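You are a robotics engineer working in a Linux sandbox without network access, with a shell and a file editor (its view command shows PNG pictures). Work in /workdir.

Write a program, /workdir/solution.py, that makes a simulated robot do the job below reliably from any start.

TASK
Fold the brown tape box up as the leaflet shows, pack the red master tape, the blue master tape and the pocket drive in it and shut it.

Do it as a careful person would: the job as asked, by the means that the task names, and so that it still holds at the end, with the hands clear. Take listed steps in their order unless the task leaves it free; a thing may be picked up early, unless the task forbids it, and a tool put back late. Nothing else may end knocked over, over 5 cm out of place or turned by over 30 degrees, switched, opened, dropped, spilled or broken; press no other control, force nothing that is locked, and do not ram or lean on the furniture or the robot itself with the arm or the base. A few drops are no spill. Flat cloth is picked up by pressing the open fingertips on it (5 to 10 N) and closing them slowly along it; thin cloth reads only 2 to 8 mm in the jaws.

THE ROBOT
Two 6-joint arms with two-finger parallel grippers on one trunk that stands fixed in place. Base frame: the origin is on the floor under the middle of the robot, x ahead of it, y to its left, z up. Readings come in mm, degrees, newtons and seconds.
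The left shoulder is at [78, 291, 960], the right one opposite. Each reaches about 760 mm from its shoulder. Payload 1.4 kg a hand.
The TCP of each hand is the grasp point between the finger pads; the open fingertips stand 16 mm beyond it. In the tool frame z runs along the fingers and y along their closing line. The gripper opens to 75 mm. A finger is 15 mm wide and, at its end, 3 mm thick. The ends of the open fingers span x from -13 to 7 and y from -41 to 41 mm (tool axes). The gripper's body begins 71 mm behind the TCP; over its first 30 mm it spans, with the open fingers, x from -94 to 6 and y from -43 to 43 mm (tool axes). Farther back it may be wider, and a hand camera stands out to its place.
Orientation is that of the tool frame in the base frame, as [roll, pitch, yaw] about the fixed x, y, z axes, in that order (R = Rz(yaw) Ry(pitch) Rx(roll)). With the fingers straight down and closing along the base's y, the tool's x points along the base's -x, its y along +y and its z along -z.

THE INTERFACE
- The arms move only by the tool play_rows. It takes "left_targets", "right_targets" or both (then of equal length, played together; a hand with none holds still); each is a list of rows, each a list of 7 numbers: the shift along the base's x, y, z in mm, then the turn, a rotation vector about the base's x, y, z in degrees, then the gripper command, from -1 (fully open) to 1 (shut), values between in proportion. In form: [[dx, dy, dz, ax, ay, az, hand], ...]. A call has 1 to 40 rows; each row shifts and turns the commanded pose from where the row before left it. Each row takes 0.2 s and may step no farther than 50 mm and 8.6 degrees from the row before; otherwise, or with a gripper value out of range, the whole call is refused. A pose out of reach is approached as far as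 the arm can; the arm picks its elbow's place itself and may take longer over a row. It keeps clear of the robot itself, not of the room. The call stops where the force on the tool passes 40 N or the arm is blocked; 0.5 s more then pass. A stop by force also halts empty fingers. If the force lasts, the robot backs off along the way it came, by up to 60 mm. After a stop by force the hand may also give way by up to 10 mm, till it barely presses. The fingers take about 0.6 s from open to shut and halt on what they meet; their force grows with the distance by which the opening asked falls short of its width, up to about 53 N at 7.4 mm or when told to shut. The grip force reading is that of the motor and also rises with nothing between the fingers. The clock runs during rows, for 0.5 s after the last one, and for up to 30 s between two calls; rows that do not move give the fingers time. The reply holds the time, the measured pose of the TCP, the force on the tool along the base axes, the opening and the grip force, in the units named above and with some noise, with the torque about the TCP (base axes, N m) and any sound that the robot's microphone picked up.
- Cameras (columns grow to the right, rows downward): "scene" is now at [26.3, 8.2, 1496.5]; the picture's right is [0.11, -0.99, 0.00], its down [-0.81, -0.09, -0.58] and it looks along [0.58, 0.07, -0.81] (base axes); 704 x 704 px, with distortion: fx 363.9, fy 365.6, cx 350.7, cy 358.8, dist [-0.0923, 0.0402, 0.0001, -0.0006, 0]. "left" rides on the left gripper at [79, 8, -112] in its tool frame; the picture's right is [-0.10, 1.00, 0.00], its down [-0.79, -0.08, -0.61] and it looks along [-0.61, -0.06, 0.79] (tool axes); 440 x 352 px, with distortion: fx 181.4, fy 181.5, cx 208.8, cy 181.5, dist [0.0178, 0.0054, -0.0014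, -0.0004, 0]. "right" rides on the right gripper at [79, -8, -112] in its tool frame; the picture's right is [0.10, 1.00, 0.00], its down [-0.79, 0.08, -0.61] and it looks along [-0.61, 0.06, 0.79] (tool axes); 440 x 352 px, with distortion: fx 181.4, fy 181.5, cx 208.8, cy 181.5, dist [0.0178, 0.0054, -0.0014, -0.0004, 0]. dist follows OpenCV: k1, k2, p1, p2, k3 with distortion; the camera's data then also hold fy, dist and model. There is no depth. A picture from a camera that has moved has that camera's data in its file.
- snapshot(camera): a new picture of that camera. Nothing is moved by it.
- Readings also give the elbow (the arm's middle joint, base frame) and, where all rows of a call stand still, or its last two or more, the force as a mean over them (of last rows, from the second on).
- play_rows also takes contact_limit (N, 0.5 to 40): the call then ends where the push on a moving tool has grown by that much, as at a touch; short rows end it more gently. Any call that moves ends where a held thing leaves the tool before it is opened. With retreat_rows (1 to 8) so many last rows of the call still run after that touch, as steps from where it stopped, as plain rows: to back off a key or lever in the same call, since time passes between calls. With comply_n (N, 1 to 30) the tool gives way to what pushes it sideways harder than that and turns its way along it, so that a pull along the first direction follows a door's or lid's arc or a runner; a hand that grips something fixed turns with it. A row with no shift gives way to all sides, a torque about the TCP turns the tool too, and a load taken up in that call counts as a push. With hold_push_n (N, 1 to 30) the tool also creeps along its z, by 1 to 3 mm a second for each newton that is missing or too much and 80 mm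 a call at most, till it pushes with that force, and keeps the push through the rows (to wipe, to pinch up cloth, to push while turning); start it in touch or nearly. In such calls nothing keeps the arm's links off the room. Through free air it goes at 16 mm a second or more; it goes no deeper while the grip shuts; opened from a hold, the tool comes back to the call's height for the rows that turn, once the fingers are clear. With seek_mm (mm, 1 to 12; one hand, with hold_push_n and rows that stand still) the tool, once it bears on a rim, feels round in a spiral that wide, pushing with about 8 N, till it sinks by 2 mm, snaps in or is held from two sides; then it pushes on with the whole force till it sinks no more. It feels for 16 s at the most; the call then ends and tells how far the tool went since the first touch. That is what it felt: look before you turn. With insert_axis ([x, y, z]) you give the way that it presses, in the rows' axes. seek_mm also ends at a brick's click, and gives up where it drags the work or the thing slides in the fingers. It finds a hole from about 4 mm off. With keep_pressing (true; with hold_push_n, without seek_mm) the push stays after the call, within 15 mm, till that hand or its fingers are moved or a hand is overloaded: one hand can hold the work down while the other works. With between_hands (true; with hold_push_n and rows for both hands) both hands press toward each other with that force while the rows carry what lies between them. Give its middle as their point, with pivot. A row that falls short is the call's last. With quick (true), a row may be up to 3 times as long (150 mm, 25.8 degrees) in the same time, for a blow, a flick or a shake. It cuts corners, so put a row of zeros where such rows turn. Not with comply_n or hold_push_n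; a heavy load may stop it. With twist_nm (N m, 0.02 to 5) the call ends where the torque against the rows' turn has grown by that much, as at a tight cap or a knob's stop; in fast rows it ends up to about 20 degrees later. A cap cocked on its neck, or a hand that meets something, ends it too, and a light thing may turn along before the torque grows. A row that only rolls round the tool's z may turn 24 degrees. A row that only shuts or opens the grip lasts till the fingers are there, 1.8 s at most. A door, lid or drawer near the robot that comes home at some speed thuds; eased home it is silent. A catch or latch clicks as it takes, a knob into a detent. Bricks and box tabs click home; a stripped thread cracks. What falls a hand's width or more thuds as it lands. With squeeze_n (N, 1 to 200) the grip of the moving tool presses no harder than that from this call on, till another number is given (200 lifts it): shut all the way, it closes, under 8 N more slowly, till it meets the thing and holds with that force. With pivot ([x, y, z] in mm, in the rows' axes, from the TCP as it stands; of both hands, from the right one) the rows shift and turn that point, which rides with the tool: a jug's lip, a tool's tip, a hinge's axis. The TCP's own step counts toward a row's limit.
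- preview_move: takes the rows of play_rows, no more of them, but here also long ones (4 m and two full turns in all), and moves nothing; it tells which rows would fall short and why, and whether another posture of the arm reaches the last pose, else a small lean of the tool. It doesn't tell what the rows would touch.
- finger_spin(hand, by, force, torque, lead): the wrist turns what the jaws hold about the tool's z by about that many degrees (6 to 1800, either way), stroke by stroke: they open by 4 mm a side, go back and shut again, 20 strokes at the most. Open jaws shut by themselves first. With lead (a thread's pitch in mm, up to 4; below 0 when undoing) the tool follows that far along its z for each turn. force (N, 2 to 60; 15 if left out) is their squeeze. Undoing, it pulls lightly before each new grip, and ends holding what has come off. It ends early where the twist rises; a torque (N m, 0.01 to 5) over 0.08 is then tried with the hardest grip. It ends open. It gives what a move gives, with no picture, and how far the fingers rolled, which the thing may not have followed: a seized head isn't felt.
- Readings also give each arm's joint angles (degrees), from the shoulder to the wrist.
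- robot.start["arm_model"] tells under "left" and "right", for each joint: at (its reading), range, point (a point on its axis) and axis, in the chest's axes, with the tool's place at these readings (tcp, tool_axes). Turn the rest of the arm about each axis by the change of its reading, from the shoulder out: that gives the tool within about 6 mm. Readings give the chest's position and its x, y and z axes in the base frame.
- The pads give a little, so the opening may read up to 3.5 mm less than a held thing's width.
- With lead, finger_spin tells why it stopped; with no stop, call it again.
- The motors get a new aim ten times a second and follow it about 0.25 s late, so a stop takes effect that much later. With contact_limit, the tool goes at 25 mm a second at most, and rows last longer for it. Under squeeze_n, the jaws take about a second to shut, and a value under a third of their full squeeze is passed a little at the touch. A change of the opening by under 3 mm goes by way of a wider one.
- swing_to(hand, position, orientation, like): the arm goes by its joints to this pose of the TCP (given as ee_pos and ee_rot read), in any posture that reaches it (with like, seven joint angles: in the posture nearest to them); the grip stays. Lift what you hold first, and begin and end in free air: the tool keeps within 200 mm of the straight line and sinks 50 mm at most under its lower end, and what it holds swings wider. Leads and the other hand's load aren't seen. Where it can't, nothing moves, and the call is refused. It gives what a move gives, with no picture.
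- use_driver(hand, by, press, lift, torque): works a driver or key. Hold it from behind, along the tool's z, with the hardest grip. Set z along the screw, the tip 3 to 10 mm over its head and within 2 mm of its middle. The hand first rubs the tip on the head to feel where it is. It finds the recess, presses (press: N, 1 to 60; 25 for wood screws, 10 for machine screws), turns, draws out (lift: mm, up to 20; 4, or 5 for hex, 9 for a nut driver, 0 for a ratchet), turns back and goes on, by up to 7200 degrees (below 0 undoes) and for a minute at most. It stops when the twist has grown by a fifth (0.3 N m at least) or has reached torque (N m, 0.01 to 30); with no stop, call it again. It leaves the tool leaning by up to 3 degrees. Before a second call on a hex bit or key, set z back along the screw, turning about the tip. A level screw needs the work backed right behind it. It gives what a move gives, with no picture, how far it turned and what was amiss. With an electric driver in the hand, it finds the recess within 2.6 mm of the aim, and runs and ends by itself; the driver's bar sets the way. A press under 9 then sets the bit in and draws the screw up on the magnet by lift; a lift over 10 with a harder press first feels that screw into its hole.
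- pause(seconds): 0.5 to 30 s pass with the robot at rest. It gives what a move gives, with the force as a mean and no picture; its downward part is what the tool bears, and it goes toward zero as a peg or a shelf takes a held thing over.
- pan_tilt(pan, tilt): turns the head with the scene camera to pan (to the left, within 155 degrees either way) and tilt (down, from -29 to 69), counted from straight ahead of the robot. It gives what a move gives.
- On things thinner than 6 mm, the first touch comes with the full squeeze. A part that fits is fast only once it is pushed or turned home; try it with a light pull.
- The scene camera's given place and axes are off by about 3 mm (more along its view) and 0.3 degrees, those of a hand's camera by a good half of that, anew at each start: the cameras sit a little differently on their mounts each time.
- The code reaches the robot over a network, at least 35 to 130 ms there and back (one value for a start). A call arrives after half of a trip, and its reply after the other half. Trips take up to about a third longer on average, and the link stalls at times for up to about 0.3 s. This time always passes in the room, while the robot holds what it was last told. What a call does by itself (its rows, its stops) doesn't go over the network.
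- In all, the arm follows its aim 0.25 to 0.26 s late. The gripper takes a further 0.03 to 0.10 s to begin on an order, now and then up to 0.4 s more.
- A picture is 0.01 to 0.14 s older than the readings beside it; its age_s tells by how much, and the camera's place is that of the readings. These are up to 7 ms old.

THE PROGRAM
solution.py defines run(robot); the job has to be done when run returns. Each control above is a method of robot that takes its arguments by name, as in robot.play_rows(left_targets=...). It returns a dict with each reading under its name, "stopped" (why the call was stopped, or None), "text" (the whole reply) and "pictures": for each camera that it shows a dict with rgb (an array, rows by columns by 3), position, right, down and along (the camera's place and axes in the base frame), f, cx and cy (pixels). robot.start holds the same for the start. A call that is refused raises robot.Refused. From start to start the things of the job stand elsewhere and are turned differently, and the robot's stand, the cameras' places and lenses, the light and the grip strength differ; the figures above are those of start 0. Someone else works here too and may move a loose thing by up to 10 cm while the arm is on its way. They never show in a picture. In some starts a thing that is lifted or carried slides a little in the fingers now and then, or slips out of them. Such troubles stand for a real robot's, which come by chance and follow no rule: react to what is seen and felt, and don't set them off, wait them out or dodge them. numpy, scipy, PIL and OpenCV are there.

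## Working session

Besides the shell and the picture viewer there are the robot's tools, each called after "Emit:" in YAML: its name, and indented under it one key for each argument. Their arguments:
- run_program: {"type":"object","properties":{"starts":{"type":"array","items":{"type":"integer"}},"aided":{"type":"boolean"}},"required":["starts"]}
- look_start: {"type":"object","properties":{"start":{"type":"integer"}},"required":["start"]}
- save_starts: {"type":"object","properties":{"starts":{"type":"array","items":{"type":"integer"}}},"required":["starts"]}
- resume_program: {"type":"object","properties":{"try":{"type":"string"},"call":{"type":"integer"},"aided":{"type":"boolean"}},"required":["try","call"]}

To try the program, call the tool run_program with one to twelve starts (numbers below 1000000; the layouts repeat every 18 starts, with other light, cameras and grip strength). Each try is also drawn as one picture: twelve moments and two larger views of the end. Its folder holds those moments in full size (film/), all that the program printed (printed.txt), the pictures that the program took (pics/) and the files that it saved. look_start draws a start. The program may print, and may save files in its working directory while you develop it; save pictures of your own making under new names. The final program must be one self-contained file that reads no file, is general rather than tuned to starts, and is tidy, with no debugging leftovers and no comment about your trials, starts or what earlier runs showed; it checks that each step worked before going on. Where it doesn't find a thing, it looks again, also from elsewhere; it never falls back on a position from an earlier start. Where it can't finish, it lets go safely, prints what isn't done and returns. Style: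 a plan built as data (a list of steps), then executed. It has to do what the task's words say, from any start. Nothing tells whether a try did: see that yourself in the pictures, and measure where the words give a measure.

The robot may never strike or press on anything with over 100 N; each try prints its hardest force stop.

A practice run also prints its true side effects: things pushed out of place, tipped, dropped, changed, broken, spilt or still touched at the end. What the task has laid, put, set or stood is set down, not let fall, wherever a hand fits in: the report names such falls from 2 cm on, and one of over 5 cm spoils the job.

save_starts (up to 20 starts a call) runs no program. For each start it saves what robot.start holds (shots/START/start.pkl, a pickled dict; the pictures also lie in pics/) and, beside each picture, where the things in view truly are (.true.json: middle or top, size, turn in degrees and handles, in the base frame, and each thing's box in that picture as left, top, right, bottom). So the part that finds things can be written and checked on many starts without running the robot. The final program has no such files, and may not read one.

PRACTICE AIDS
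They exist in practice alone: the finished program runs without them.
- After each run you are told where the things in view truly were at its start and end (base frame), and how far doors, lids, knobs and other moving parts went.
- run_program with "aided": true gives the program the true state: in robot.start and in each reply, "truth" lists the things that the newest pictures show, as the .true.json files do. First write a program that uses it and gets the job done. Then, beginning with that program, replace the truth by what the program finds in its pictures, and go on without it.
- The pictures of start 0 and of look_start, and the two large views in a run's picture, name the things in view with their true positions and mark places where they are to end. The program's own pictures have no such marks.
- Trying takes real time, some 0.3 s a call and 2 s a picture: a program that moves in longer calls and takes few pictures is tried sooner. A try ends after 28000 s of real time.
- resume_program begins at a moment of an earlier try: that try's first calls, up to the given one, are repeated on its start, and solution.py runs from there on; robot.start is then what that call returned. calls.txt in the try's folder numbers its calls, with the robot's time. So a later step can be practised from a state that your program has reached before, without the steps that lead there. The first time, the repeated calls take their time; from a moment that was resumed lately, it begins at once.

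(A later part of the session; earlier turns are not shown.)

```bash
cd /workdir; for s in 147 156 161 162; do echo $s; sed -n '/roll and lock/,/TROUBLE/p' runs/062_start$s/log.txt | cut -c1-150; done
```

```text
147
#211 ===== roll and lock the front wall t=430 
#219   moved box(400,125,0)0/0 
#226 lifted l want [-64 -95  58] is [-63 -94  58] F [-3  1 -1] w2 box(398,122,20)0/9 nFE=90 
#227 under r want [ -10 -188   12] is [ -11 -190    9] F [ 0 -1 -1] w0 box(389,130,21)3/10 nFE=86 
#231 look l    0.46 0.69 s3 n204 d[-2.  -9.5  2. ] 
#233 square l want [-35  45   1] is [-43  49   2] F [-1 -2 25] w54 box(390,134,0)3/0 nS=92 FW=6 WT=3 IW=2 
#235 f[0. 0.] r want [ -10 -100   79] is [-10 -91  88] F [-1 -2  0] w62 nFE=89 FW=84 WT=6 IW=6 fS=80 fFE=88 
#236 f[ 0. -3.] r want [ -10 -100   79] is [-11 -94  78] F [ 2 -1  2] w62 WT=5 IW=4 
#237   hinge error 8
#237 d95 r26 m170 o0 r want [ -10 -106   79] is [-11 -96  78] F [ 2 -1  0] w62 FW=86 
#238 d116 r28 m170 o0 r want [-10 -90  78] is [-12 -86  79] F [-2 -6  0] w62 nFE=93 FW=91 WT=10 IW=7 fFE=92 
#239 d124 r27 m170 o-0 r want [-10 -81  75] is [-12 -83  77] F [-2 -6  4] w62 nFE=103 WT=15 IW=11 fFE=94 
#240 d131 r26 m170 o-0 r want [-10 -78  73] is [-13 -80  75] F [-1 -5  6] w60 nFE=107 WT=21 
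#241 d137 r26 m170 o-0 r want [-10 -76  71] is [-13 -78  73] F [ 0 -5  5] w60 WT=27 
#242 d144 r26 m170 o-0 r want [-10 -74  69] is [-12 -76  71] F [ 0 -6  5] w58 WT=36 fFE=96 
#243 d151 r25 m170 o-0 r want [-10 -72  66] is [-12 -75  68] F [-1 -4  6] w58 WT=43 
#244 d156 r25 m170 o0 r want [-10 -71  63] is [-12 -74  66] F [-3 -6  8] w57 WT=47 fFE=98 
#245 d157 r25 m170 o1 r want [-10 -70  61] is [-12 -74  66] F [-3 -5  8] w57  
#246 d158 r25 m205 o1 r want [-10 -70  61] is [-12 -73  65] F [-2 -4  8] w57 WT=49 
#247 d160 r24 m240 o1 r want [-10 -70  60] is [-12 -73  64] F [-2 -4  8] w57 IW=13 
#248 d173 r24 m275 o1 r want [-10 -70  60] is [-11 -71  59] F [-1 -4 10] w56 WT=63 fS=84 
#249 d176 r25 m275 o3 r want [-10 -62  54] is [-11 -70  58] F [-1 -6 11] w53 nFE=104 WT=67 
#250 d177 r27 m310 o4 r want [-10 -61  53] is [-12 -68  58] F [-2 -6 11] w53 box(390,135,0)3/0 WT=69 fS=85 
#251 d178 r26 m345 o5 r want [-10 -60  51] is [-12 -68  57] F [-1 -7 11] w53 WT=71 
#252 d180 r27 m380 o5 r want [-10 -60  51] is [-12 -67  57] F [ 0 -5 11] w53 nFE=102 WT=73 
#253 d180 r28 m415 o5 r want [-10 -59  51] is [-12 -67  56] F [-3 -8 12] w53 WT=75 
#254 d182 r27 m415 o5 r want [-10 -59  51] is [-12 -68  56] F [-1 -8 10] w53 WT=78 fS=87 
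#256 off r want [-10 -87 118] is [-11 -90 115] F [-1  0  0] w68 nFE=88 FW=52 WT=44 IW=1 fS=82 fFE=82 
#263 TROUBLE the inner wall did not lock box(394,135,0)3/0 nS=85 
156
#212 ===== roll and lock the front wall t=405 
#220   moved box(398,128,1)6/0 
#227 lifted l want [-64 -96  58] is [-65 -94  59] F [-3  2  0] w2 box(396,125,21)5/9 nFE=90 
#228 under r want [ -10 -188   12] is [ -11 -190    8] F [-1 -1  0] w0 box(390,130,21)8/10 nFE=87 
#234 square l want [-35  45   1] is [-42  51   3] F [-2  0 26] w53 box(390,134,0)8/0 FW=6 WT=3 nS=92 
#236 f[0. 0.] r want [ -10 -100   79] is [-10 -93  87] F [-2 -4  0] w62 box(391,135,0)8/0 FW=90 WT=10 nFE=90 IW=7 fFE=91 fS=83 
#237 f[ 0. -3.] r want [ -10 -100   79] is [ -9 -93  86] F [-2 -4  2] w62  
#238 f[ 0. -5.] r want [ -10 -100   79] is [ -9 -97  77] F [ 0 -3  4] w62  
#239   hinge error 2
#239 d95 r24 m170 o0 r want [ -10 -102   79] is [ -8 -98  77] F [ 1 -4  4] w62  
#240 d107 r25 m170 o1 r want [-10 -92  78] is [-10 -93  77] F [-3 -8  1] w62 WT=15 nFE=107 IW=10 fFE=98 
#241 d114 r25 m170 o1 r want [-10 -87  77] is [ -9 -90  77] F [ 3 -8  2] w62 WT=21 nFE=109 
#242 d121 r23 m170 o1 r want [-10 -84  75] is [ -9 -88  74] F [ 0 -8  3] w62 WT=29 
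#243 d135 r23 m170 o1 r want [-10 -82  74] is [ -9 -83  71] F [ 0 -6  3] w61 WT=42 
#244 d151 r23 m170 o1 r want [-10 -77  70] is [ -9 -78  67] F [-4 -7  5] w59 WT=56 
#245 d161 r23 m170 o2 r want [-10 -73  64] is [-10 -76  64] F [-2 -6  6] w56 WT=62 IW=11 fFE=99 
#246 d165 r23 m170 o2 r want [-10 -70  60] is [ -9 -75  62] F [-1 -4  6] w55 WT=64 nFE=106 IW=13 
#247 d169 r23 m205 o3 r want [-10 -68  58] is [ -8 -75  61] F [-2 -7 10] w55 IW=15 fS=85 
#248 d177 r23 m240 o4 r want [-10 -66  57] is [ -9 -74  58] F [-3 -8 11] w55 WT=68 IW=20 
#249 d183 r29 m240 o6 r want [-10 -66  53] is [ -9 -67  55] F [ 0 -5 10] w53 WT=72 nFE=99 IW=22 fS=86 
#250 d205 r45 m240 o5 r want [-10 -59  51] is [-12 -54  38] F [-2 -2  3] w53 WT=93 nFE=93 fFE=94 fS=90 
#251 f[0. 0.] r want [-10 -99  38] is [ -14 -105   22] F [-3 -3  2] w45 FW=82 WT=50 nFE=89 IW=10 fFE=88 fS=86 
#252 f[0. 2.] r want [-10 -99  38] is [ -14 -106   23] F [-3 -3  0] w45  
#253 f[0. 4.] r want [-10 -99  38] is [ -14 -106   23] F [-2 -4  0] w45  
#254   (the held thing left the tool;)
#255 f[0. 6.] r want [-10 -99  24] is [ -11 -105   22] F [ 0 -2  3] w35 FW=84 WT=38 IW=7 
#256   (the held thing left the tool;)
#257 f[0. 6.] r want [-10 -99  14] is [ -11 -103   27] F [-1 -4  3] w28 FW=87 WT=30 IW=6 
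#258 f[0. 5.] r want [-10 -99  14] is [ -11 -103   26] F [ 3 -1  7] w28  
#259 f[0. 3.] r want [-10 -99  14] is [ -11 -103   25] F [ 2 -3  8] w28  
#260 f[0. 1.] r want [-10 -99  10] is [  -9 -102   29] F [-4 -6  8] w20 FW=88 WT=22 
#261   (the held thing left the tool;)
#262   (the held thing left the tool;)
#263 f[ 0. -2.] r want [-10 -99  10] is [  -9 -112   26] F [-1 -5 10] w25 box(394,137,0)8/0 FW=74 WT=38 
#264 f[ 0. -4.] r want [-10 -99  10] is [  -9 -113   26] F [-1 -4 13] w21 FW=76 WT=33 
#265 shut r want [-10 -99  10] is [  -8 -102   33] F [-1 -4  8] w2 FW=91 WT=4 nFE=104 IW=-2 fFE=97 
#269 shut r want [-10 -99  10] is [  -7 -102   32] F [-5 -6  7] w2 box(395,138,0)9/0 WT=2 nFE=92 IW=2 fFE=91 fS=84 
#273 shut r want [-10 -99  10] is [  -6 -102   32] F [-5 -7  6] w2  
#277 shut r want [-10 -99  10] is [  -3 -100   31] F [-5 -6  5] w2 box(396,140,0)10/0 nFE=101 fFE=94 
#282 off r want [-10 -94 118] is [ -7 -89 110] F [-3 -3 -1] w26 box(397,141,0)10/0 FW=64 WT=30 nFE=90 IW=7 fFE=85 
#291 TROUBLE the inner wall did not lock box(403,140,0)10/0 nS=84 
161
#302 ===== roll and lock the front wall t=618 
#309 lifted l want [-64 -95  58] is [-63 -95  58] F [-2  1 -1] w2 box(406,128,20)3/9 nFE=90 
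#310 under r want [ -10 -188   12] is [ -10 -190    9] F [ 1 -1  1] w0 box(399,133,21)5/9 nFE=87 
#314 look l    0.59 0.74 s5 n204 d[ 3.8 -4.1  1.6] 
#316 square l want [-35  45   1] is [-41  50   1] F [-3 -1 24] w59 box(400,137,0)5/0 nS=92 WT=3 FW=5 
#318 f[0. 0.] r want [ -10 -100   79] is [ -9 -91  87] F [-1 -3  1] w62 box(400,138,0)6/0 nFE=90 IW=5 WT=6 FW=90 fFE=90 
#319 f[ 0. -2.] r want [ -10 -100   79] is [ -9 -92  84] F [-2 -3  4] w62  
#320 f[ 0. -4.] r want [ -10 -100   79] is [-11 -95  71] F [-3 -2  1] w62 IW=3 WT=4 
#321   hinge error 5
#321 d95 r17 m170 o0 r want [ -10 -103   79] is [-12 -98  69] F [ 1 -3  3] w62  
#322 d113 r23 m170 o3 r want [-10 -94  77] is [-11 -90  75] F [ -4 -10  -1] w61 box(401,139,0)6/0 nFE=109 IW=8 WT=12 fFE=100 
#323 d120 r23 m170 o2 r want [-10 -84  76] is [-11 -88  74] F [-3 -9  0] w62 nFE=110 IW=10 WT=17 
#324 d128 r23 m170 o2 r want [-10 -81  74] is [-11 -85  73] F [-1 -8  3] w60 WT=25 
#325 d138 r23 m170 o2 r want [-10 -79  72] is [-10 -81  71] F [-1 -7  4] w59 box(401,140,0)6/0 WT=36 
#326 d150 r22 m170 o2 r want [-10 -75  69] is [-11 -79  67] F [ 0 -7  6] w59 WT=50 
#327 d156 r23 m170 o2 r want [-10 -72  64] is [-10 -76  65] F [ 2 -6  7] w56 nFE=108 WT=58 fFE=98 
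#328 d161 r22 m170 o2 r want [-10 -71  62] is [-10 -76  63] F [-3 -7  6] w56 nFE=104 WT=61 
#329 d162 r23 m170 o2 r want [-10 -70  60] is [-10 -76  63] F [-1 -6  8] w55 nFE=96 IW=11 WT=64 
#330 d165 r22 m205 o3 r want [-10 -69  59] is [-10 -75  62] F [-1 -7  9] w55 nFE=94 WT=65 
#331 d168 r22 m240 o3 r want [-10 -67  59] is [-10 -75  61] F [-2 -8 11] w55 nFE=90 IW=14 WT=68 
#332 d175 r22 m275 o4 r want [-10 -66  57] is [-10 -74  58] F [-3 -8 12] w55 IW=19 WT=70 
#333 d176 r23 m275 o6 r want [-10 -66  54] is [-10 -74  58] F [-1 -9 12] w54 IW=21 fFE=97 
#334 d177 r29 m310 o7 r want [-10 -65  53] is [-10 -67  58] F [ 0 -5 10] w54 WT=72 
#335 d208 r55 m345 o5 r want [-10 -60  51] is [-12 -45  31] F [-3 -2  2] w54 IW=43 FW=84 fFE=89 fS=87 
#336 off r want [-10 -88 118] is [-14 -88 114] F [ 1  0 -1] w68 IW=20 WT=39 FW=52 fFE=86 fS=85 
#343 TROUBLE the inner wall did not lock box(405,140,0)6/0 nS=80 
162
#330 ===== roll and lock the front wall t=662 
#338   moved box(393,128,1)-1/0 
#345 lifted l want [-64 -96  58] is [-64 -98  58] F [ 1 -1 -1] w2 box(390,122,20)0/9 nFE=90 
#346 under r want [ -10 -188   12] is [  -7 -190   10] F [ 0 -1  1] w0 box(380,131,21)4/10 nFE=85 
#350 look l    0.45 0.70 s5 n209 d[  5.  -12.4   1.9] 
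#353 look l    0.51 0.72 s1 n200 d[  5.1 -13.    1.9] 
#355 square l want [-35  45   1] is [-38  49   3] F [-2  0 27] w54 box(381,135,0)4/0 nS=92 FW=6 WT=3 IW=2 
#357 f[0. 0.] r want [ -10 -100   79] is [ -9 -90  88] F [ 1 -1  1] w62 nFE=89 FW=84 WT=6 IW=6 fFE=88 
#358 f[ 0. -3.] r want [ -10 -100   79] is [ -9 -94  78] F [ 0 -3  2] w62 WT=5 IW=4 
#359   hinge error 9
#359 d95 r25 m170 o0 r want [ -10 -106   79] is [-11 -96  78] F [ 1 -2 -2] w62 box(382,135,0)4/0  
#360 d119 r28 m170 o0 r want [-10 -90  78] is [-11 -85  78] F [-1 -5  0] w62 nFE=92 FW=91 WT=10 IW=7 fFE=91 
#361 d128 r27 m170 o-0 r want [-10 -80  74] is [-11 -81  76] F [-3 -6  4] w62 nFE=105 WT=16 IW=11 fFE=94 
#362 d133 r27 m170 o-1 r want [-10 -77  72] is [-11 -79  74] F [ 1 -5  6] w59 nFE=107 WT=20 
#363 d137 r27 m170 o-1 r want [-10 -75  70] is [-11 -78  73] F [-1 -6  5] w59 WT=26 
#364 d145 r26 m170 o-1 r want [-10 -74  69] is [-11 -75  70] F [ 0 -4  6] w58 WT=34 fFE=96 
#365 d152 r26 m170 o-0 r want [-10 -72  66] is [-10 -73  68] F [-2 -5  6] w58 WT=42 fFE=97 
#366 d155 r25 m170 o-0 r want [-10 -71  63] is [-10 -73  67] F [-1 -4  7] w57 WT=44 
#367 d157 r25 m205 o0 r want [-10 -70  62] is [-10 -73  66] F [ 0 -4  8] w57  
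#368 d159 r25 m240 o0 r want [-10 -70  61] is [-10 -73  65] F [-2 -4  8] w57 WT=47 IW=13 
#369 d163 r25 m275 o0 r want [-10 -70  60] is [-10 -72  64] F [-1 -3 10] w56 WT=50 fFE=99 
#370 d174 r26 m310 o1 r want [-10 -68  59] is [-10 -70  59] F [-1 -4 11] w56 WT=64 fS=84 
#371 d178 r27 m310 o3 r want [-10 -61  54] is [-10 -68  58] F [ 0 -4 11] w54 box(382,135,0)5/0 nFE=104 WT=69 
#372 d178 r27 m345 o4 r want [-10 -60  51] is [-10 -68  57] F [-3 -6 11] w54 WT=71 fS=86 
#373 d179 r28 m380 o5 r want [-10 -59  51] is [-11 -67  57] F [-1 -7 11] w54 nFE=102 WT=73 
#374 d182 r28 m415 o5 r want [-10 -59  51] is [-10 -67  56] F [-2 -6 10] w54 WT=76 
#375 d182 r28 m415 o5 r want [-10 -59  51] is [-10 -66  56] F [ 0 -5  9] w53 nFE=100 WT=80 IW=10 fS=88 
#376 d182 r28 m415 o5 r want [-10 -58  51] is [-10 -66  56] F [-1 -5  9] w53  
#378 off r want [-10 -86 118] is [ -8 -88 116] F [ 0  0 -1] w67 nFE=88 FW=52 WT=46 IW=1 fS=80 fFE=86 
#385 TROUBLE the inner wall did not lock box(388,135,0)5/0 nS=80 
```

```bash
cd /workdir; for s in 147 162 156 158; do echo $s; sed -n '/fold up the far side/,/roll and lock/p' runs/062_start$s/log.txt | grep -v "look [ls]" | cut -c1-140; done
```

```text
147
#45 ===== fold up the far side t=76 
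#49 slid l want [378 192   1] is [384 190   6] F [ 4  0 10] w0 box(404,142,0)3/0  
#54   moved box(404,142,1)3/0 
#64   pry from 0 tilt 53: 14/13 w61 F[ 4 -1 19] a22 w23 F[-6 -1 17] a11 (-1, 0, 0) box(407,142,0)3/0 fS=11
#76   pry from 11 tilt 53: 12/12 w58 F[ 3 -1 18] a33 w47 F[-7  0 21] a64 (-1, 0, 0) box(405,143,0)1/0 fS=64
#87   lift from 28 tilt 53: w 58>10 (1, 0, 0) box(404,143,0)1/0 fS=133
#97   over from 68 tilt 48 w 20/20 (0, 0, 0) [-1.  0. 15.] fS=142 fFE=-17 fBE=-17
#103 ===== fold up the near side t=194 fS=82 fFE=-2 fBE=-2
#113   pry from 0 tilt 43: 19/17 w66 F[-4 -1 21] a27 w25 F[ 4  0 12] a18 (1, 0, 0) box(408,143,0)1/0 nS=18
#125   pry from 12 tilt 43: 17/17 w62 F[-5 -1 22] a44 w44 F[-2  0 15] a66 (3, 0, 0) box(419,144,0)2/0 nS=66
#136   lift from 35 tilt 41: w 61>14 (2, 0, 0) box(417,144,0)2/0 nS=127
#145   moved box(399,127,1)21/0 nS=70
#154   over from 73 tilt 42 w 23/22 (2, 0, 0) [-3. -2. 19.] box(399,127,0)21/0 nS=147 nFE=-28 nBE=-28
#160 ===== fold in the ears t=298 nS=85 nFE=-9 nBE=-9
#160   ears {'fBE': -3, 'nBE': -8, 'fFE': -2, 'nFE': -11} 
#168   moved box(404,125,0)0/0 
#177   ear -6 -6 2.3 box(404,125,1)0/0 fS=90 fBE=-7
#179   ear -6 -6 3.5 box(389,121,1)6/0 fS=84 fBE=151
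#188   ear -13 -13 1.9 box(389,121,2)5/1 nS=90 nBE=-12 FW=-3 IW=2 fBE=88
#190   ear -13 -13 1.9 box(390,121,1)5/0 nBE=164 FW=-0 fS=82
#196   ear -6 15 2.2 nS=85 nBE=94 fS=90 fFE=15
#198   ear -6 15 2.5 box(397,123,1)3/0 fFE=143
#204   ear -13 -13 2.1 box(397,123,3)3/1 nS=89 nFE=-14 fS=82 fFE=82
#206   ear -13 -13 2.1 box(397,123,2)3/1 nFE=152 IW=0
#211   ears {'fBE': 89, 'nBE': 94, 'fFE': 84, 'nFE': 86} box(397,124,1)3/0 nS=85
#211 ===== roll and lock the front wall t=430 
162
#87 ===== fold up the far side t=183 
#91 slid l want [378 192   1] is [388 189   4] F [5 1 9] w0 box(382,149,0)-21/0  
#96   moved 
#106   pry from 0 tilt 53: 16/13 w64 F[ 2 -2 20] a24 w24 F[-6  1 16] a10 (-1, 0, 0) box(386,147,0)-21/0 fS=10
#117   (the force on the tool passed i)
#120   stopped stopped in row 2 (left hand): the force on the too box(388,146,0)-21/0 
#131   pry from 10 tilt 51: 15/13 w60 F[ 1 -1 21] a35 w47 F[-7  2 21] a61 (-2, 0, 0) box(382,149,0)-22/0 fS=61
#141   (the arm was blocked; the comm)
#142   (the arm was blocked; the comm)
#142   lift from 27 tilt 51: w 60>33 (-2, 0, 0) box(384,149,3)-22/1 fS=94
#153   (the arm was blocked (hand on)
#154   lift from 52 tilt 51: w 51>16 (0, 0, 0) box(370,155,0)-24/0 fS=132
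#164   (the arm was blocked (hand on)
#165   (the held thing left the tool;)
#166   (the arm was blocked (hand on)
#166   over from 76 tilt 46 w 23/23 (0, 0, 0) [ 2. -2.  1.] box(345,170,0)-27/0 fS=106
#181   (the arm was blocked; the comm)
#182   (the arm was blocked (hand on)
#182   over from 78 tilt 46 w 25/22 (-3, 0, 0) [ 0. -2.  4.] box(332,180,0)-29/0 fS=115
#193   moved box(389,143,1)17/0 
#198 ===== fold up the near side t=395 fS=80
#206   moved box(396,133,1)22/0 
#217   pry from 1 tilt 33: 16/16 w64 F[-6  0 22] a27 w44 F[-4  1 18] a18 (2, 0, 0) box(402,135,1)22/0 nS=18
#228   (the force on the tool passed i)
#231   stopped stopped in row 9 (left hand): the force on the too box(410,139,0)23/0 nS=26
#241   lift from 27 tilt 31: w 62>41 (2, 0, 0) box(418,142,0)24/0 nS=64
#252   lift from 34 tilt 29: w 65>39 (1, 0, 0) box(427,147,0)25/0 nS=66
#263   lift from 36 tilt 27: w 62>15 (1, 0, 0) box(425,145,0)25/0 nS=112
#273   over from 65 tilt 28 w 24/22 (2, 0, 0) [-4. -1. 18.] box(426,146,0)25/0 nS=140 nFE=-10 nBE=-10
#279 ===== fold in the ears t=534 box(427,147,0)26/0 nS=80 nFE=0 nBE=0
#279   ears {'fBE': -2, 'nBE': -6, 'fFE': -1, 'nFE': -2} 
#287   moved box(396,128,0)0/0 
#296   ear -5 -5 2.1 box(396,129,1)0/0 fS=90 fBE=-6
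#298   ear -5 -5 4.1 box(382,124,0)5/0 fS=86 fBE=150
#307   ear -4 -4 2.0 box(382,124,1)5/0 nS=90 nBE=-4 fBE=86
#309   ear -4 -4 1.8 FW=-2 nBE=165 fS=80
#315   ear -5 13 2.2 box(382,125,1)5/0 nS=80 nBE=94 fS=89 fFE=13
#317   ear -5 13 2.2 box(382,125,3)5/1 FW=1 BW=-2 fFE=151
#323   ear -5 -5 2.5 box(382,125,1)5/1 nS=89 nFE=-5 fS=80 fFE=86
#325   ear -5 -5 2.5 box(382,125,2)5/1 nFE=152
#330   ears {'fBE': 89, 'nBE': 93, 'fFE': 89, 'nFE': 87} box(382,125,1)5/0 nS=80 BW=-0
#330 ===== roll and lock the front wall t=662 
156
#19 ===== fold up the far side t=27 
#29   pry from 0 tilt 53: 13/11 w59 F[ 2 -1 20] a22 w23 F[-6  1 18] a7 (-2, 0, 0) box(368,146,0)-14/0 fS=7
#40   pry from 5 tilt 53: 16/16 w64 F[ 4 -1 17] a32 w23 F[-5  0 16] a15 (-1, 0, 0) box(369,146,0)-14/0 fS=15
#52   pry from 12 tilt 53: 14/13 w47 F[ 3  0 17] a31 w46 F[-7  2 21] a69 (-1, 0, 0) box(365,147,0)-15/0 fS=69
#63   lift from 30 tilt 53: w 55>12 (-1, 0, 0) box(366,147,0)-15/0 fS=135
#73   over from 77 tilt 48 w 25/23 (-2, 0, 0) [ 2.  1. 14.] fFE=-19 fS=144 fBE=-19
#79 ===== fold up the near side t=141 fFE=-4 fS=84 fBE=-4
#87   moved box(391,130,1)21/0 
#95   (the force on the tool passed i)
#98   stopped stopped in row 4 (left hand): the force on the too box(391,130,0)22/0 
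#111   pry from 3 tilt 41: 20/17 w66 F[-6  0 20] a24 w24 F[ 2  0 13] a11 (-1, 3, 1) box(389,128,0)22/0 nS=11
#123   pry from 9 tilt 41: 18/15 w62 F[-6  0 22] a35 w47 F[-4  1 15] a52 (0, 3, 0) box(395,131,0)22/0 nS=52
#134   lift from 23 tilt 41: w 67>44 (-1, 3, 0) box(402,135,0)23/0 nS=68
#145   lift from 34 tilt 39: w 61>13 (-1, 3, 0) box(403,135,0)24/0 nS=123
#155   over from 72 tilt 34 w 24/23 (0, 3, 0) [-4. -1. 16.] box(404,135,0)24/0 nFE=-18 nS=144 nBE=-18
#161 ===== fold in the ears t=278 nFE=-2 nS=84 nBE=-2
#161   ears {'fBE': -3, 'nBE': -3, 'fFE': -6, 'nFE': -5} 
#169   moved box(399,125,1)6/0 
#178   ear -6 -6 2.1 fS=90 fBE=-7
#180   ear -6 -6 3.7 box(389,121,1)9/0 fS=86 fBE=153
#189   ear -6 -6 1.6 box(388,121,1)10/0 FW=-2 nS=90 nBE=-6 fBE=88
#191   ear -6 -6 1.6 fS=84 nBE=165
#197   ear -9 12 1.9 box(388,122,1)10/0 nS=84 fFE=12 fS=90 nBE=94
#199   ear -9 12 2.4 box(390,122,3)9/0 IW=2 fFE=147
#205   ear -6 -6 1.9 box(390,122,2)9/0 FW=0 nFE=-7 nS=89 fFE=84 fS=85
#207   ear -6 -6 1.9 box(390,122,1)9/0 nFE=152
#212   ears {'fBE': 89, 'nBE': 94, 'fFE': 85, 'nFE': 87} box(390,123,1)9/0 nS=84
#212 ===== roll and lock the front wall t=405 
158
#32 ===== fold up the far side t=51 
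#36 slid l want [378 192   1] is [376 196   1] F [-3 -2  8] w0 box(379,130,0)8/0  
#41   moved 
#51   pry from 0 tilt 53: 16/15 w63 F[ 4  0 16] a23 w23 F[-6 -2 16] a10 (-1, 0, 0) box(380,130,0)8/0 fS=10
#63   pry from 6 tilt 53: 15/14 w61 F[ 5  0 16] a33 w46 F[-4  0 18] a60 (-2, 0, 0) box(377,130,0)8/0 fS=60
#74   (the held thing left the tool;)
#75   lift from 27 tilt 53: w 57>11 (-2, 0, 0) box(371,129,0)6/0 fS=130
#86   over from 72 tilt 48 w 22/21 (-1, 0, 0) [ 0. -1. 16.] fS=145 fFE=-20 fBE=-20
#92 ===== fold up the near side t=166 fS=84 fFE=-6 fBE=-6
#101   moved box(396,131,1)21/0 
#114   pry from 1 tilt 51: 21/17 w66 F[-5 -2 19] a23 w25 F[ 5 -1 12] a14 (-1, 4, 1) box(396,131,0)21/0 nS=14
#126   pry from 13 tilt 51: 22/18 w66 F[-5 -1 22] a38 w45 F[ 0  0 13] a66 (0, 4, 0) box(404,136,0)22/0 nS=66
#137   lift from 34 tilt 49: w 62>11 (-1, 4, 0) box(403,134,0)22/0 nS=133
#146   (the force on the tool passed)
#149   stopped stopped in row 23 (left hand): the force on the to box(423,139,0)25/0 nS=76
#159 ===== fold in the ears t=273 
#159   ears {'fBE': -5, 'nBE': 0, 'fFE': -10, 'nFE': 0} 
#167   moved box(404,126,0)6/0 
#176   ear -6 -6 2.1 box(403,126,1)6/0 fS=90
#178   ear -6 -6 3.1 box(397,125,1)8/0 fS=88 fBE=159
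#184   ear -4 -4 2.2 box(396,125,1)8/0 nS=90 nBE=-4 fBE=91
#186   ear -4 -4 2.2 nBE=165 fS=84
#192   ear -13 14 2.1 nS=76 nBE=94 fS=90 fFE=14
#194   ear -13 14 2.1 box(396,125,3)8/1 BW=-2 fFE=152
#200   ear -4 -4 2.2 box(396,125,1)8/0 nS=89 nFE=-4 fS=84 fFE=86
#202   ear -4 -4 2.2 box(396,125,2)8/1 nFE=152
#207   ears {'fBE': 92, 'nBE': 94, 'fFE': 88, 'nFE': 87} box(396,125,1)8/0 nS=76 BW=-0
#207 ===== roll and lock the front wall t=398 
```

```bash
cd /workdir && for s in 157; do echo $s; sed -n '/shut the lid/,$p' runs/062_start$s/log.txt | cut -c1-170 | head -42; done;  for s in 158 160; do echo $s; sed -n '/SABOTAGE/,$p' runs/062_start$s/log.txt | cut -c1-170 | head -24; done
```

```text
157
#555 ===== shut the lid t=1061 
#558 look r    0.88 0.85 s3 n298 d[-3.5 -3.8  0.2] WT:82/93 IW:98/86
#563 look s  overview  0.78 0.80 s7 n576 d[-3.2 -3.8 -0.3] WT:82/92 IW:98/87
#563   moved box(403,-55,0)0/0 
#566 look r    0.89 0.87 s1 n291 d[-2.7 -4.6 -0.1] WT:82/92 IW:98/87
#567 clamp r want [  0 -94  32] is [ -1 -94  28] F [1 2 7] w9 IW=89 
#570 look l    0.86 0.83 s3 n344 d[-3.2 -8.3 -0.2] WT:82/92
#571 flap up l want [-20 222 207] is [-23 230 206] F [ 2  0 -1] w2 box(403,-54,1)0/0 lid=13 fl=59 
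#572 flap off l want [-20 319 147] is [-20 322 147] F [ 2 -1  1] w40 box(405,-52,0)-1/0 lid=-1 fl=68 
#573 under l want [-10 300  26] is [-11 301  26] F [0 0 1] w0 BW=15 
#574 118 l want [-10  28 189] is [-11  29 187] F [-4  3 -1] w0 BW=90 lid=30 
#576 horn r want [  0 -90  54] is [  1 -90  52] F [-1  1  3] w40 box(405,-57,0)0/0 WT=91 
#577 160 l want [-10 -45 108] is [-12 -42 106] F [-1  2  0] w0 lid=71 
#577 SABOTAGE 4
#577 TROUBLE sabotage  
#583 look s  overview  0.60 0.56 s12 n554 d[-4.1 -3.7 -0.2] lid:18/36 IW:98/88 fl:66/-6
#586 look r    0.84 0.86 s1 n266 d[-3.5 -4.8  0.1] IW:98/88
#587 clamp r want [  0 -94  32] is [ -1 -94  29] F [1 1 7] w9 box(405,-53,0)1/0 nBE=90 BW=46 
#590 look l    0.61 0.70 s5 n281 d[-4.7 -8.6 -0.2] BW:56/46 lid:21/36 WT:82/91 fl:66/-6
#591 under l want [-10 272  97] is [-12 269  98] F [0 0 0] w0 lid=36 fl=-6 
#592 118 l want [-10  28 189] is [-10  24 190] F [-3  2  0] w0 BW=72 lid=53 
#594 horn r want [  0 -90  54] is [  0 -90  53] F [-2  1  3] w40 box(405,-55,0)1/0  
#595 160 l want [-10 -45 108] is [-11 -49 105] F [-2  2  1] w0 BW=90 lid=72 fW=93 
#598 swept r want [  0 -90  54] is [  0 -90  52] F [0 1 2] w40 BW=86 lid=79 fl=-42 
#601 f[0. 0.] l want [-10 -50  96] is [-12 -50  91] F [-1  3  4] w0 lid=81 fl=-54 
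#602 f[0. 1.] l want [-10 -53  83] is [-11 -52  76] F [0 1 4] w0 lid=86 fl=-73 
#603 f[0. 2.] l want [-10 -55  72] is [-12 -53  60] F [ 0 -1  3] w0 lid=92 fl=-82 
#604 f[0. 6.] l want [-10 -55  72] is [-11 -53  61] F [1 0 1] w0  
#605 f[0. 8.] l want [-10 -55  72] is [-13 -56  61] F [0 0 0] w0  
#605 tucked r want [  0 -90  54] is [  0 -91  51] F [0 1 2] w40  
#608 out r want [   0 -132   96] is [  -1 -132   93] F [ 0  0 -1] w40 box(404,-58,0)1/0 fl=-29 
#609 press l want [-10 -56  56] is [-14 -53  50] F [-1  1 13] w0 BW=88 lid=95 fl=-67 
#610 off l want [-10 -56 116] is [-10 -56 117] F [ 2 -3  0] w0 BW=86 lid=74 fl=-28 
#615 look s  overview  0.45 0.35 s2 n577 d[14.7 -9.4  0.5] fl:70/-28
#617 TROUBLE the lid does not stay shut  
#622 look s  overview  0.83 0.74 s6 n401 d[ 14.  -10.8   0.5] fl:69/-28
#625 look r FAILED   0.36 0.41 s3 n268 d[ 14.  -10.8   0.5] BW:72/83 lid:80/62 fl:69/-28
#625 look r    0.47 0.85 s4 n236 d[-3.9 -4.   0.1] BW:73/83 lid:82/62 fl:69/-28
#628 look r    0.46 0.89 s0 n273 d[-4.3 -3.8 -0. ] BW:73/83 lid:81/62 fl:69/-28
#631 horn r want [  0 -90  54] is [ -2 -90  51] F [-1  2  4] w40 BW=83 lid=62 
#632 160 l want [-10 -45 108] is [-11 -48 103] F [-1  2  0] w0 BW=86 lid=77 
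#635 swept r want [  0 -90  54] is [ -2 -93  49] F [-1  1  1] w40 lid=79 fl=-47 
158
#547 SABOTAGE 5
#547 TROUBLE sabotage  
#548   anchor refused left
#548   anchor refused right
#551 look s  overview  0.37 0.44 s7 n568 d[ 8.2 -2.7  0.6] 
#551 END box(399,-49,0)0/0 fl=90
#551 wall 911 sim 1038.0
160
#660 SABOTAGE 3
#660 TROUBLE sabotage box(401,-63,0)0/0 WT=92 
#666 look s  overview  0.90 0.78 s18 n510 d[ 1.1  1.8 -0.6] WT:82/92 IW:98/87
#669 look r    0.79 0.82 s2 n240 d[ 0.6  0.  -0.4] WT:82/92 IW:98/87 fFE:80/90
#670 clamp r want [  0 -94  32] is [ -1 -94  29] F [0 1 6] w9 box(400,-63,0)1/0 BW=38 lid=11 
#673 look l FAILED   0.44 0.48 s1 n261 d[ 0.6  0.  -0.4] WT:82/92 IW:98/88
#673 look l FAILED   0.44 0.48 s0 n263 d[ 0.6  0.  -0.4] WT:82/92 IW:98/88
#675 look s    0.88 0.74 s0 n365 d[ 0.8  1.6 -0.5] WT:82/92 IW:98/88
#677 look l    0.42 0.47 s1 n257 d[ 0.8  2.1 -0.6] WT:82/92 IW:98/88
#678 under l want [-10 294  28] is [-12 294  29] F [-2 -1  0] w0  
#679 118 l want [-10  28 189] is [-11  25 190] F [-3  3 -1] w0 BW=90 lid=28 
#681 horn r want [  0 -90  54] is [  0 -91  50] F [-1  1  2] w40  
#682 160 l want [-10 -45 108] is [-10 -47 106] F [1 0 2] w0 lid=70 
#685 swept r want [  0 -90  54] is [  0 -93  48] F [-1  1  2] w40 box(400,-64,0)1/0 BW=86 lid=74 fl=89 
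#688 f[0. 0.] l want [-10 -50  96] is [-10 -47  93] F [-2  3  4] w0 box(400,-66,0)1/0 lid=78 fl=95 
#689 f[0. 0.] l want [-10 -53  83] is [-11 -48  63] F [1 0 1] w0 box(400,-67,0)1/0 lid=89 fl=102 
#690 f[0. 6.] l want [-10 -53  83] is [-14 -53  67] F [ 0 -1  0] w0  
#691 f[0. 8.] l want [-10 -53  83] is [-11 -61  82] F [-2  1  0] w0  
#692 f[0. 8.] l want [-10 -55  72] is [-12 -59  72] F [ 1 -2  1] w0  
#692 tucked r want [  0 -90  54] is [  0 -95  47] F [0 0 1] w40  
#695 out r want [   0 -132   96] is [  -1 -133   95] F [-1  1 -1] w40 lid=87 fl=91 
#696 press l want [-10 -56  56] is [-13 -49  46] F [ 0  0 15] w0 box(399,-67,0)1/0 BW=88 lid=94 fl=86 
#697 off l want [-10 -56 116] is [-12 -56 115] F [ 2 -1 -1] w0  
#702 look s  overview  0.36 0.36 s3 n559 d[ 3.1  1.  -0.2] WT:82/91 IW:98/88
```

```bash
cd /workdir && cat > /tmp/q.py <<'EOF'
import pickle,glob,collections,re
c=collections.Counter()
for f in sorted(glob.glob('/workdir/runs/06[012]_*/log.pkl')):
    L=pickle.load(open(f,'rb'))
    for n,(name,k,o) in enumerate(L):
        s=o.get('stopped')
        if s and 'blocked' in s: c[re.sub(r'row \d+','row N',s)[:150]]+=1; 
        if s and 'blocked' in s and '062_start162' in f: print(n,s[:100],[round(a) for a in o['left_joint angles']],o['left_ee_pos'],o['left_ee_rot'],o['left_contact_force'])
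for k,v in c.most_common(): print(v,k)
EOF
python3 /tmp/q.py; grep -h -B0 "over from" runs/06[012]_*/log.txt -H | grep -E "fS=|tilt 4[0-9]" | grep -v "nS=" | sed 's/runs.//; s/.log.txt//' | cut -c1-140
```

```text
47 stopped in row 19 (right hand): the arm was blocked (hand on something outside); the commanded pose  [-37, -8, 0, 106, 84, 90, -36] [194.1, 433.5, 1007.9] [-178.7, -2.2, -179.4] [-0.4, 0.4, -0.5]
48 stopped in row 4 (right hand): the arm was blocked (hand on something outside); the commanded pose i [-37, -8, 0, 106, 84, 90, -36] [194.0, 433.5, 1007.9] [-178.7, -2.3, -179.5] [0.3, 0.4, -0.3]
141 stopped in row 26 (left hand): the arm was blocked; the commanded pose is now the measured one [31, 40, 0, 136, -46, 97, -85] [473.1, 128.6, 770.7] [129.7, -0.4, 68.2] [1.4, -0.7, -0.2]
142 stopped in row 12 (left hand): the arm was blocked; the commanded pose is now the measured one [31, 39, 0, 136, -46, 99, -84] [475.4, 128.6, 774.4] [128.9, -1.1, 69.0] [1.1, -0.5, -0.9]
153 stopped in row 26 (left hand): the arm was blocked (hand on something outside); the commanded pose i [31, 39, 0, 142, -51, 97, -85] [449.7, 136.6, 766.1] [129.6, -0.4, 67.0] [-0.3, 0.4, 1.7]
164 stopped in row 25 (left hand): the arm was blocked (hand on something outside); the commanded pose i [32, 34, 0, 148, -50, 97, -85] [427.8, 147.8, 775.0] [131.0, -1.0, 66.5] [1.3, -1.4, 2.3]
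166 stopped in row 23 (left hand): the arm was blocked (hand on something outside); the commanded pose i [32, 35, 0, 147, -50, 97, -86] [427.6, 145.5, 770.3] [131.5, -1.2, 66.2] [1.7, -1.5, 1.3]
181 stopped in row 24 (left hand): the arm was blocked; the commanded pose is now the measured one [31, 32, 0, 156, -57, 93, -88] [399.8, 160.9, 776.6] [131.0, -1.0, 62.8] [0.3, -1.9, -0.6]
182 stopped in row 23 (left hand): the arm was blocked (hand on something outside); the commanded pose i [30, 34, 0, 154, -58, 92, -89] [405.4, 159.2, 769.0] [131.3, -1.1, 62.3] [0.0, -1.7, 4.0]
25 stopped in row N (left hand): the arm was blocked (hand on something outside); the commanded pose is now the measured one
10 stopped in row N (right hand): the arm was blocked (hand on something outside); the commanded pose is now the measured one
10 stopped in row N (left hand): the arm was blocked; the commanded pose is now the measured one
060_start106:#86   over from 76 tilt 48 w 23/23 (0, 0, 0) [ 1.  3. 21.] box(418,136,0)21/0 fS=144 fFE=-22 fBE=-22
060_start109:#127   over from 74 tilt 48 w 23/22 (-1, 0, 0) [ 1. -1. 14.] fFE=-24 fS=147 fBE=-24
060_start114:#147   over from 74 tilt 46 w 23/22 (-2, 0, 0) [ 1. -1. 12.] box(402,137,0)-1/0 fS=143 fFE=-16 fBE=-16
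060_start118:#108   over from 74 tilt 46 w 23/22 (2, -3, 0) [ 3.  1. 15.] box(419,122,0)23/0 fBE=-24 fFE=-24 fS=145
060_start126:#151   over from 76 tilt 48 w 23/23 (-1, 0, 0) [1. 1. 1.] box(385,150,0)-22/0 fS=120
060_start128:#119   over from 82 tilt 48 w 24/24 (-1, 0, 0) [-1.  1. 23.] box(373,102,0)25/0 fBE=-40 fS=150 fFE=-40
060_start131:#151   over from 75 tilt 48 w 21/22 (-1, 0, 0) [-1.  2. 21.] box(372,152,0)-24/0 fFE=-6 fS=138 fBE=-6
060_start131:#162   over from 82 tilt 48 w 22/22 (2, 0, 0) [ 0. -0.  2.] box(363,157,0)-25/0 fFE=-2 fS=123 fBE=-3
060_start133:#106   over from 52 tilt 48 w 13/14 (-1, 0, 0) [-0.  3. 23.] box(399,122,0)10/0 fBE=-5 fS=136 fFE=-5
060_start133:#117   over from 78 tilt 48 w 22/22 (-2, 0, 0) [ 0.  0. 17.] box(398,123,0)9/0 fBE=-30 fS=149 fFE=-30
060_start135:#129   over from 74 tilt 46 w 23/22 (-1, 0, 0) [ 0. -1.  2.] box(337,144,0)-13/0 fS=124
060_start137:#107   over from 53 tilt 48 w 13/14 (0, 0, 0) [-5. -1. 22.] box(349,189,0)-26/0 fS=136 fFE=-4 fBE=-4
060_start137:#118   over from 77 tilt 48 w 22/21 (0, 0, 0) [-0.  0.  2.] box(345,193,0)-27/0 fS=121 fFE=-2 fBE=-2
060_start138:#102   over from 74 tilt 48 w 23/22 (-3, 3, 2) [ 0.  0. 12.] fFE=-16 fS=144 fBE=-16
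060_start141:#107   over from 53 tilt 48 w 14/14 (1, 0, 0) [ 3.  1. 17.] box(419,137,0)23/0 fBE=-12 fFE=-12 fS=140
060_start141:#117   over from 82 tilt 48 w 22/22 (-1, 0, 0) [ 3.  0. 16.] box(419,137,0)22/0 fBE=-36 fFE=-36 fS=150
061_start135:#127   over from 75 tilt 46 w 24/23 (0, 0, 0) [1. 0. 1.] box(361,135,0)-12/0 fS=125
061_start144:#155   over from 55 tilt 46 w 14/15 (-2, 0, 0) [-5.  2. 23.] box(365,158,0)-24/0 fS=135
061_start144:#166   over from 77 tilt 46 w 21/22 (1, 0, 0) [ 1. -0.  0.] box(355,163,0)-25/0 fS=119
061_start145:#144   over from 75 tilt 48 w 24/23 (-1, 0, 0) [ 2.  0. 16.] fFE=-26 fS=146 fBE=-26
061_start146:#108   over from 77 tilt 48 w 23/23 (0, 0, 0) [-0.  1. 23.] box(395,122,0)20/0 fBE=-30 fS=147 fFE=-30
061_start147:#108   over from 77 tilt 48 w 24/23 (-1, 0, 0) [ 0. -1. 16.] fS=144 fFE=-22 fBE=-22
061_start148:#71   over from 56 tilt 48 w 16/15 (1, 0, 0) [ 2.  0. 16.] box(385,123,0)10/0 fS=140 fFE=-12 fBE=-12
061_start149:#185   over from 79 tilt 46 w 24/24 (-1, 0, 0) [-4. -0. 20.] box(383,150,0)-23/0 fFE=-2 fS=136 fBE=-2
061_start149:#196   over from 80 tilt 46 w 22/22 (-1, 0, 0) [ 1. -0.  3.] box(372,156,0)-24/0 fFE=-1 fS=118 fBE=-1
061_start150:#114   over from 53 tilt 48 w 14/14 (0, 0, 0) [ 3. -0. 13.] box(402,140,0)0/0 fS=136 fFE=-3 fBE=-3
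061_start150:#124   over from 79 tilt 48 w 22/22 (-1, 0, 0) [ 0. -1. 14.] fS=145 fFE=-19 fBE=-20
061_start151:#94   over from 76 tilt 48 w 23/23 (-1, 0, 0) [ 2. -0. 16.] box(417,113,0)12/0 fS=146 fBE=-27 fFE=-27
061_start152:#179   over from 75 tilt 46 w 24/23 (-2, 0, 0) [ 2.  0. 14.] box(370,183,0)13/0 fS=146 fBE=-26 fFE=-26
061_start154:#106   over from 74 tilt 48 w 21/22 (1, 0, 0) [ 3.  0. 18.] box(422,117,0)22/0 fBE=-5 fS=138 fFE=-5
061_start154:#117   over from 82 tilt 48 w 24/22 (0, 0, 0) [ 3. -1. 15.] box(420,117,0)22/0 fBE=-26 fS=147 fFE=-26
061_start155:#134   over from 75 tilt 46 w 23/23 (1, 2, 2) [-4.  0. 23.] box(353,183,0)-26/0 fFE=-2 fS=135 fBE=-2
061_start155:#151   over from 75 tilt 46 w 20/21 (-2, 2, 2) [1. 0. 1.] box(343,191,0)-28/0 fS=115
062_start147:#97   over from 68 tilt 48 w 20/20 (0, 0, 0) [-1.  0. 15.] fS=142 fFE=-17 fBE=-17
062_start156:#73   over from 77 tilt 48 w 25/23 (-2, 0, 0) [ 2.  1. 14.] fFE=-19 fS=144 fBE=-19
062_start157:#90   over from 73 tilt 48 w 22/22 (-2, 0, 0) [ 2.  0. 19.] box(420,131,0)24/0 fBE=-28 fFE=-28 fS=147
062_start158:#86   over from 72 tilt 48 w 22/21 (-1, 0, 0) [ 0. -1. 16.] fS=145 fFE=-20 fBE=-20
062_start159:#118   over from 71 tilt 48 w 21/21 (0, 0, 0) [ 2. -0. 15.] fS=144 fBE=-22 fFE=-22
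062_start160:#109   over from 77 tilt 48 w 23/23 (0, 0, 0) [ 2.  1. 16.] box(420,135,0)20/0 fS=147 fBE=-28 fFE=-28
062_start161:#141   over from 66 tilt 46 w 20/19 (-2, 0, 0) [ 1. -1. 13.] box(408,129,0)-4/0 fFE=-10 fS=139 fBE=-10
062_start161:#151   over from 82 tilt 46 w 23/22 (-2, 0, 0) [ 1. -1. 14.] box(407,129,0)-4/0 fFE=-16 fS=144 fBE=-17
062_start162:#166   over from 76 tilt 46 w 23/23 (0, 0, 0) [ 2. -2.  1.] box(345,170,0)-27/0 fS=106
062_start162:#182   over from 78 tilt 46 w 25/22 (-3, 0, 0) [ 0. -2.  4.] box(332,180,0)-29/0 fS=115
```

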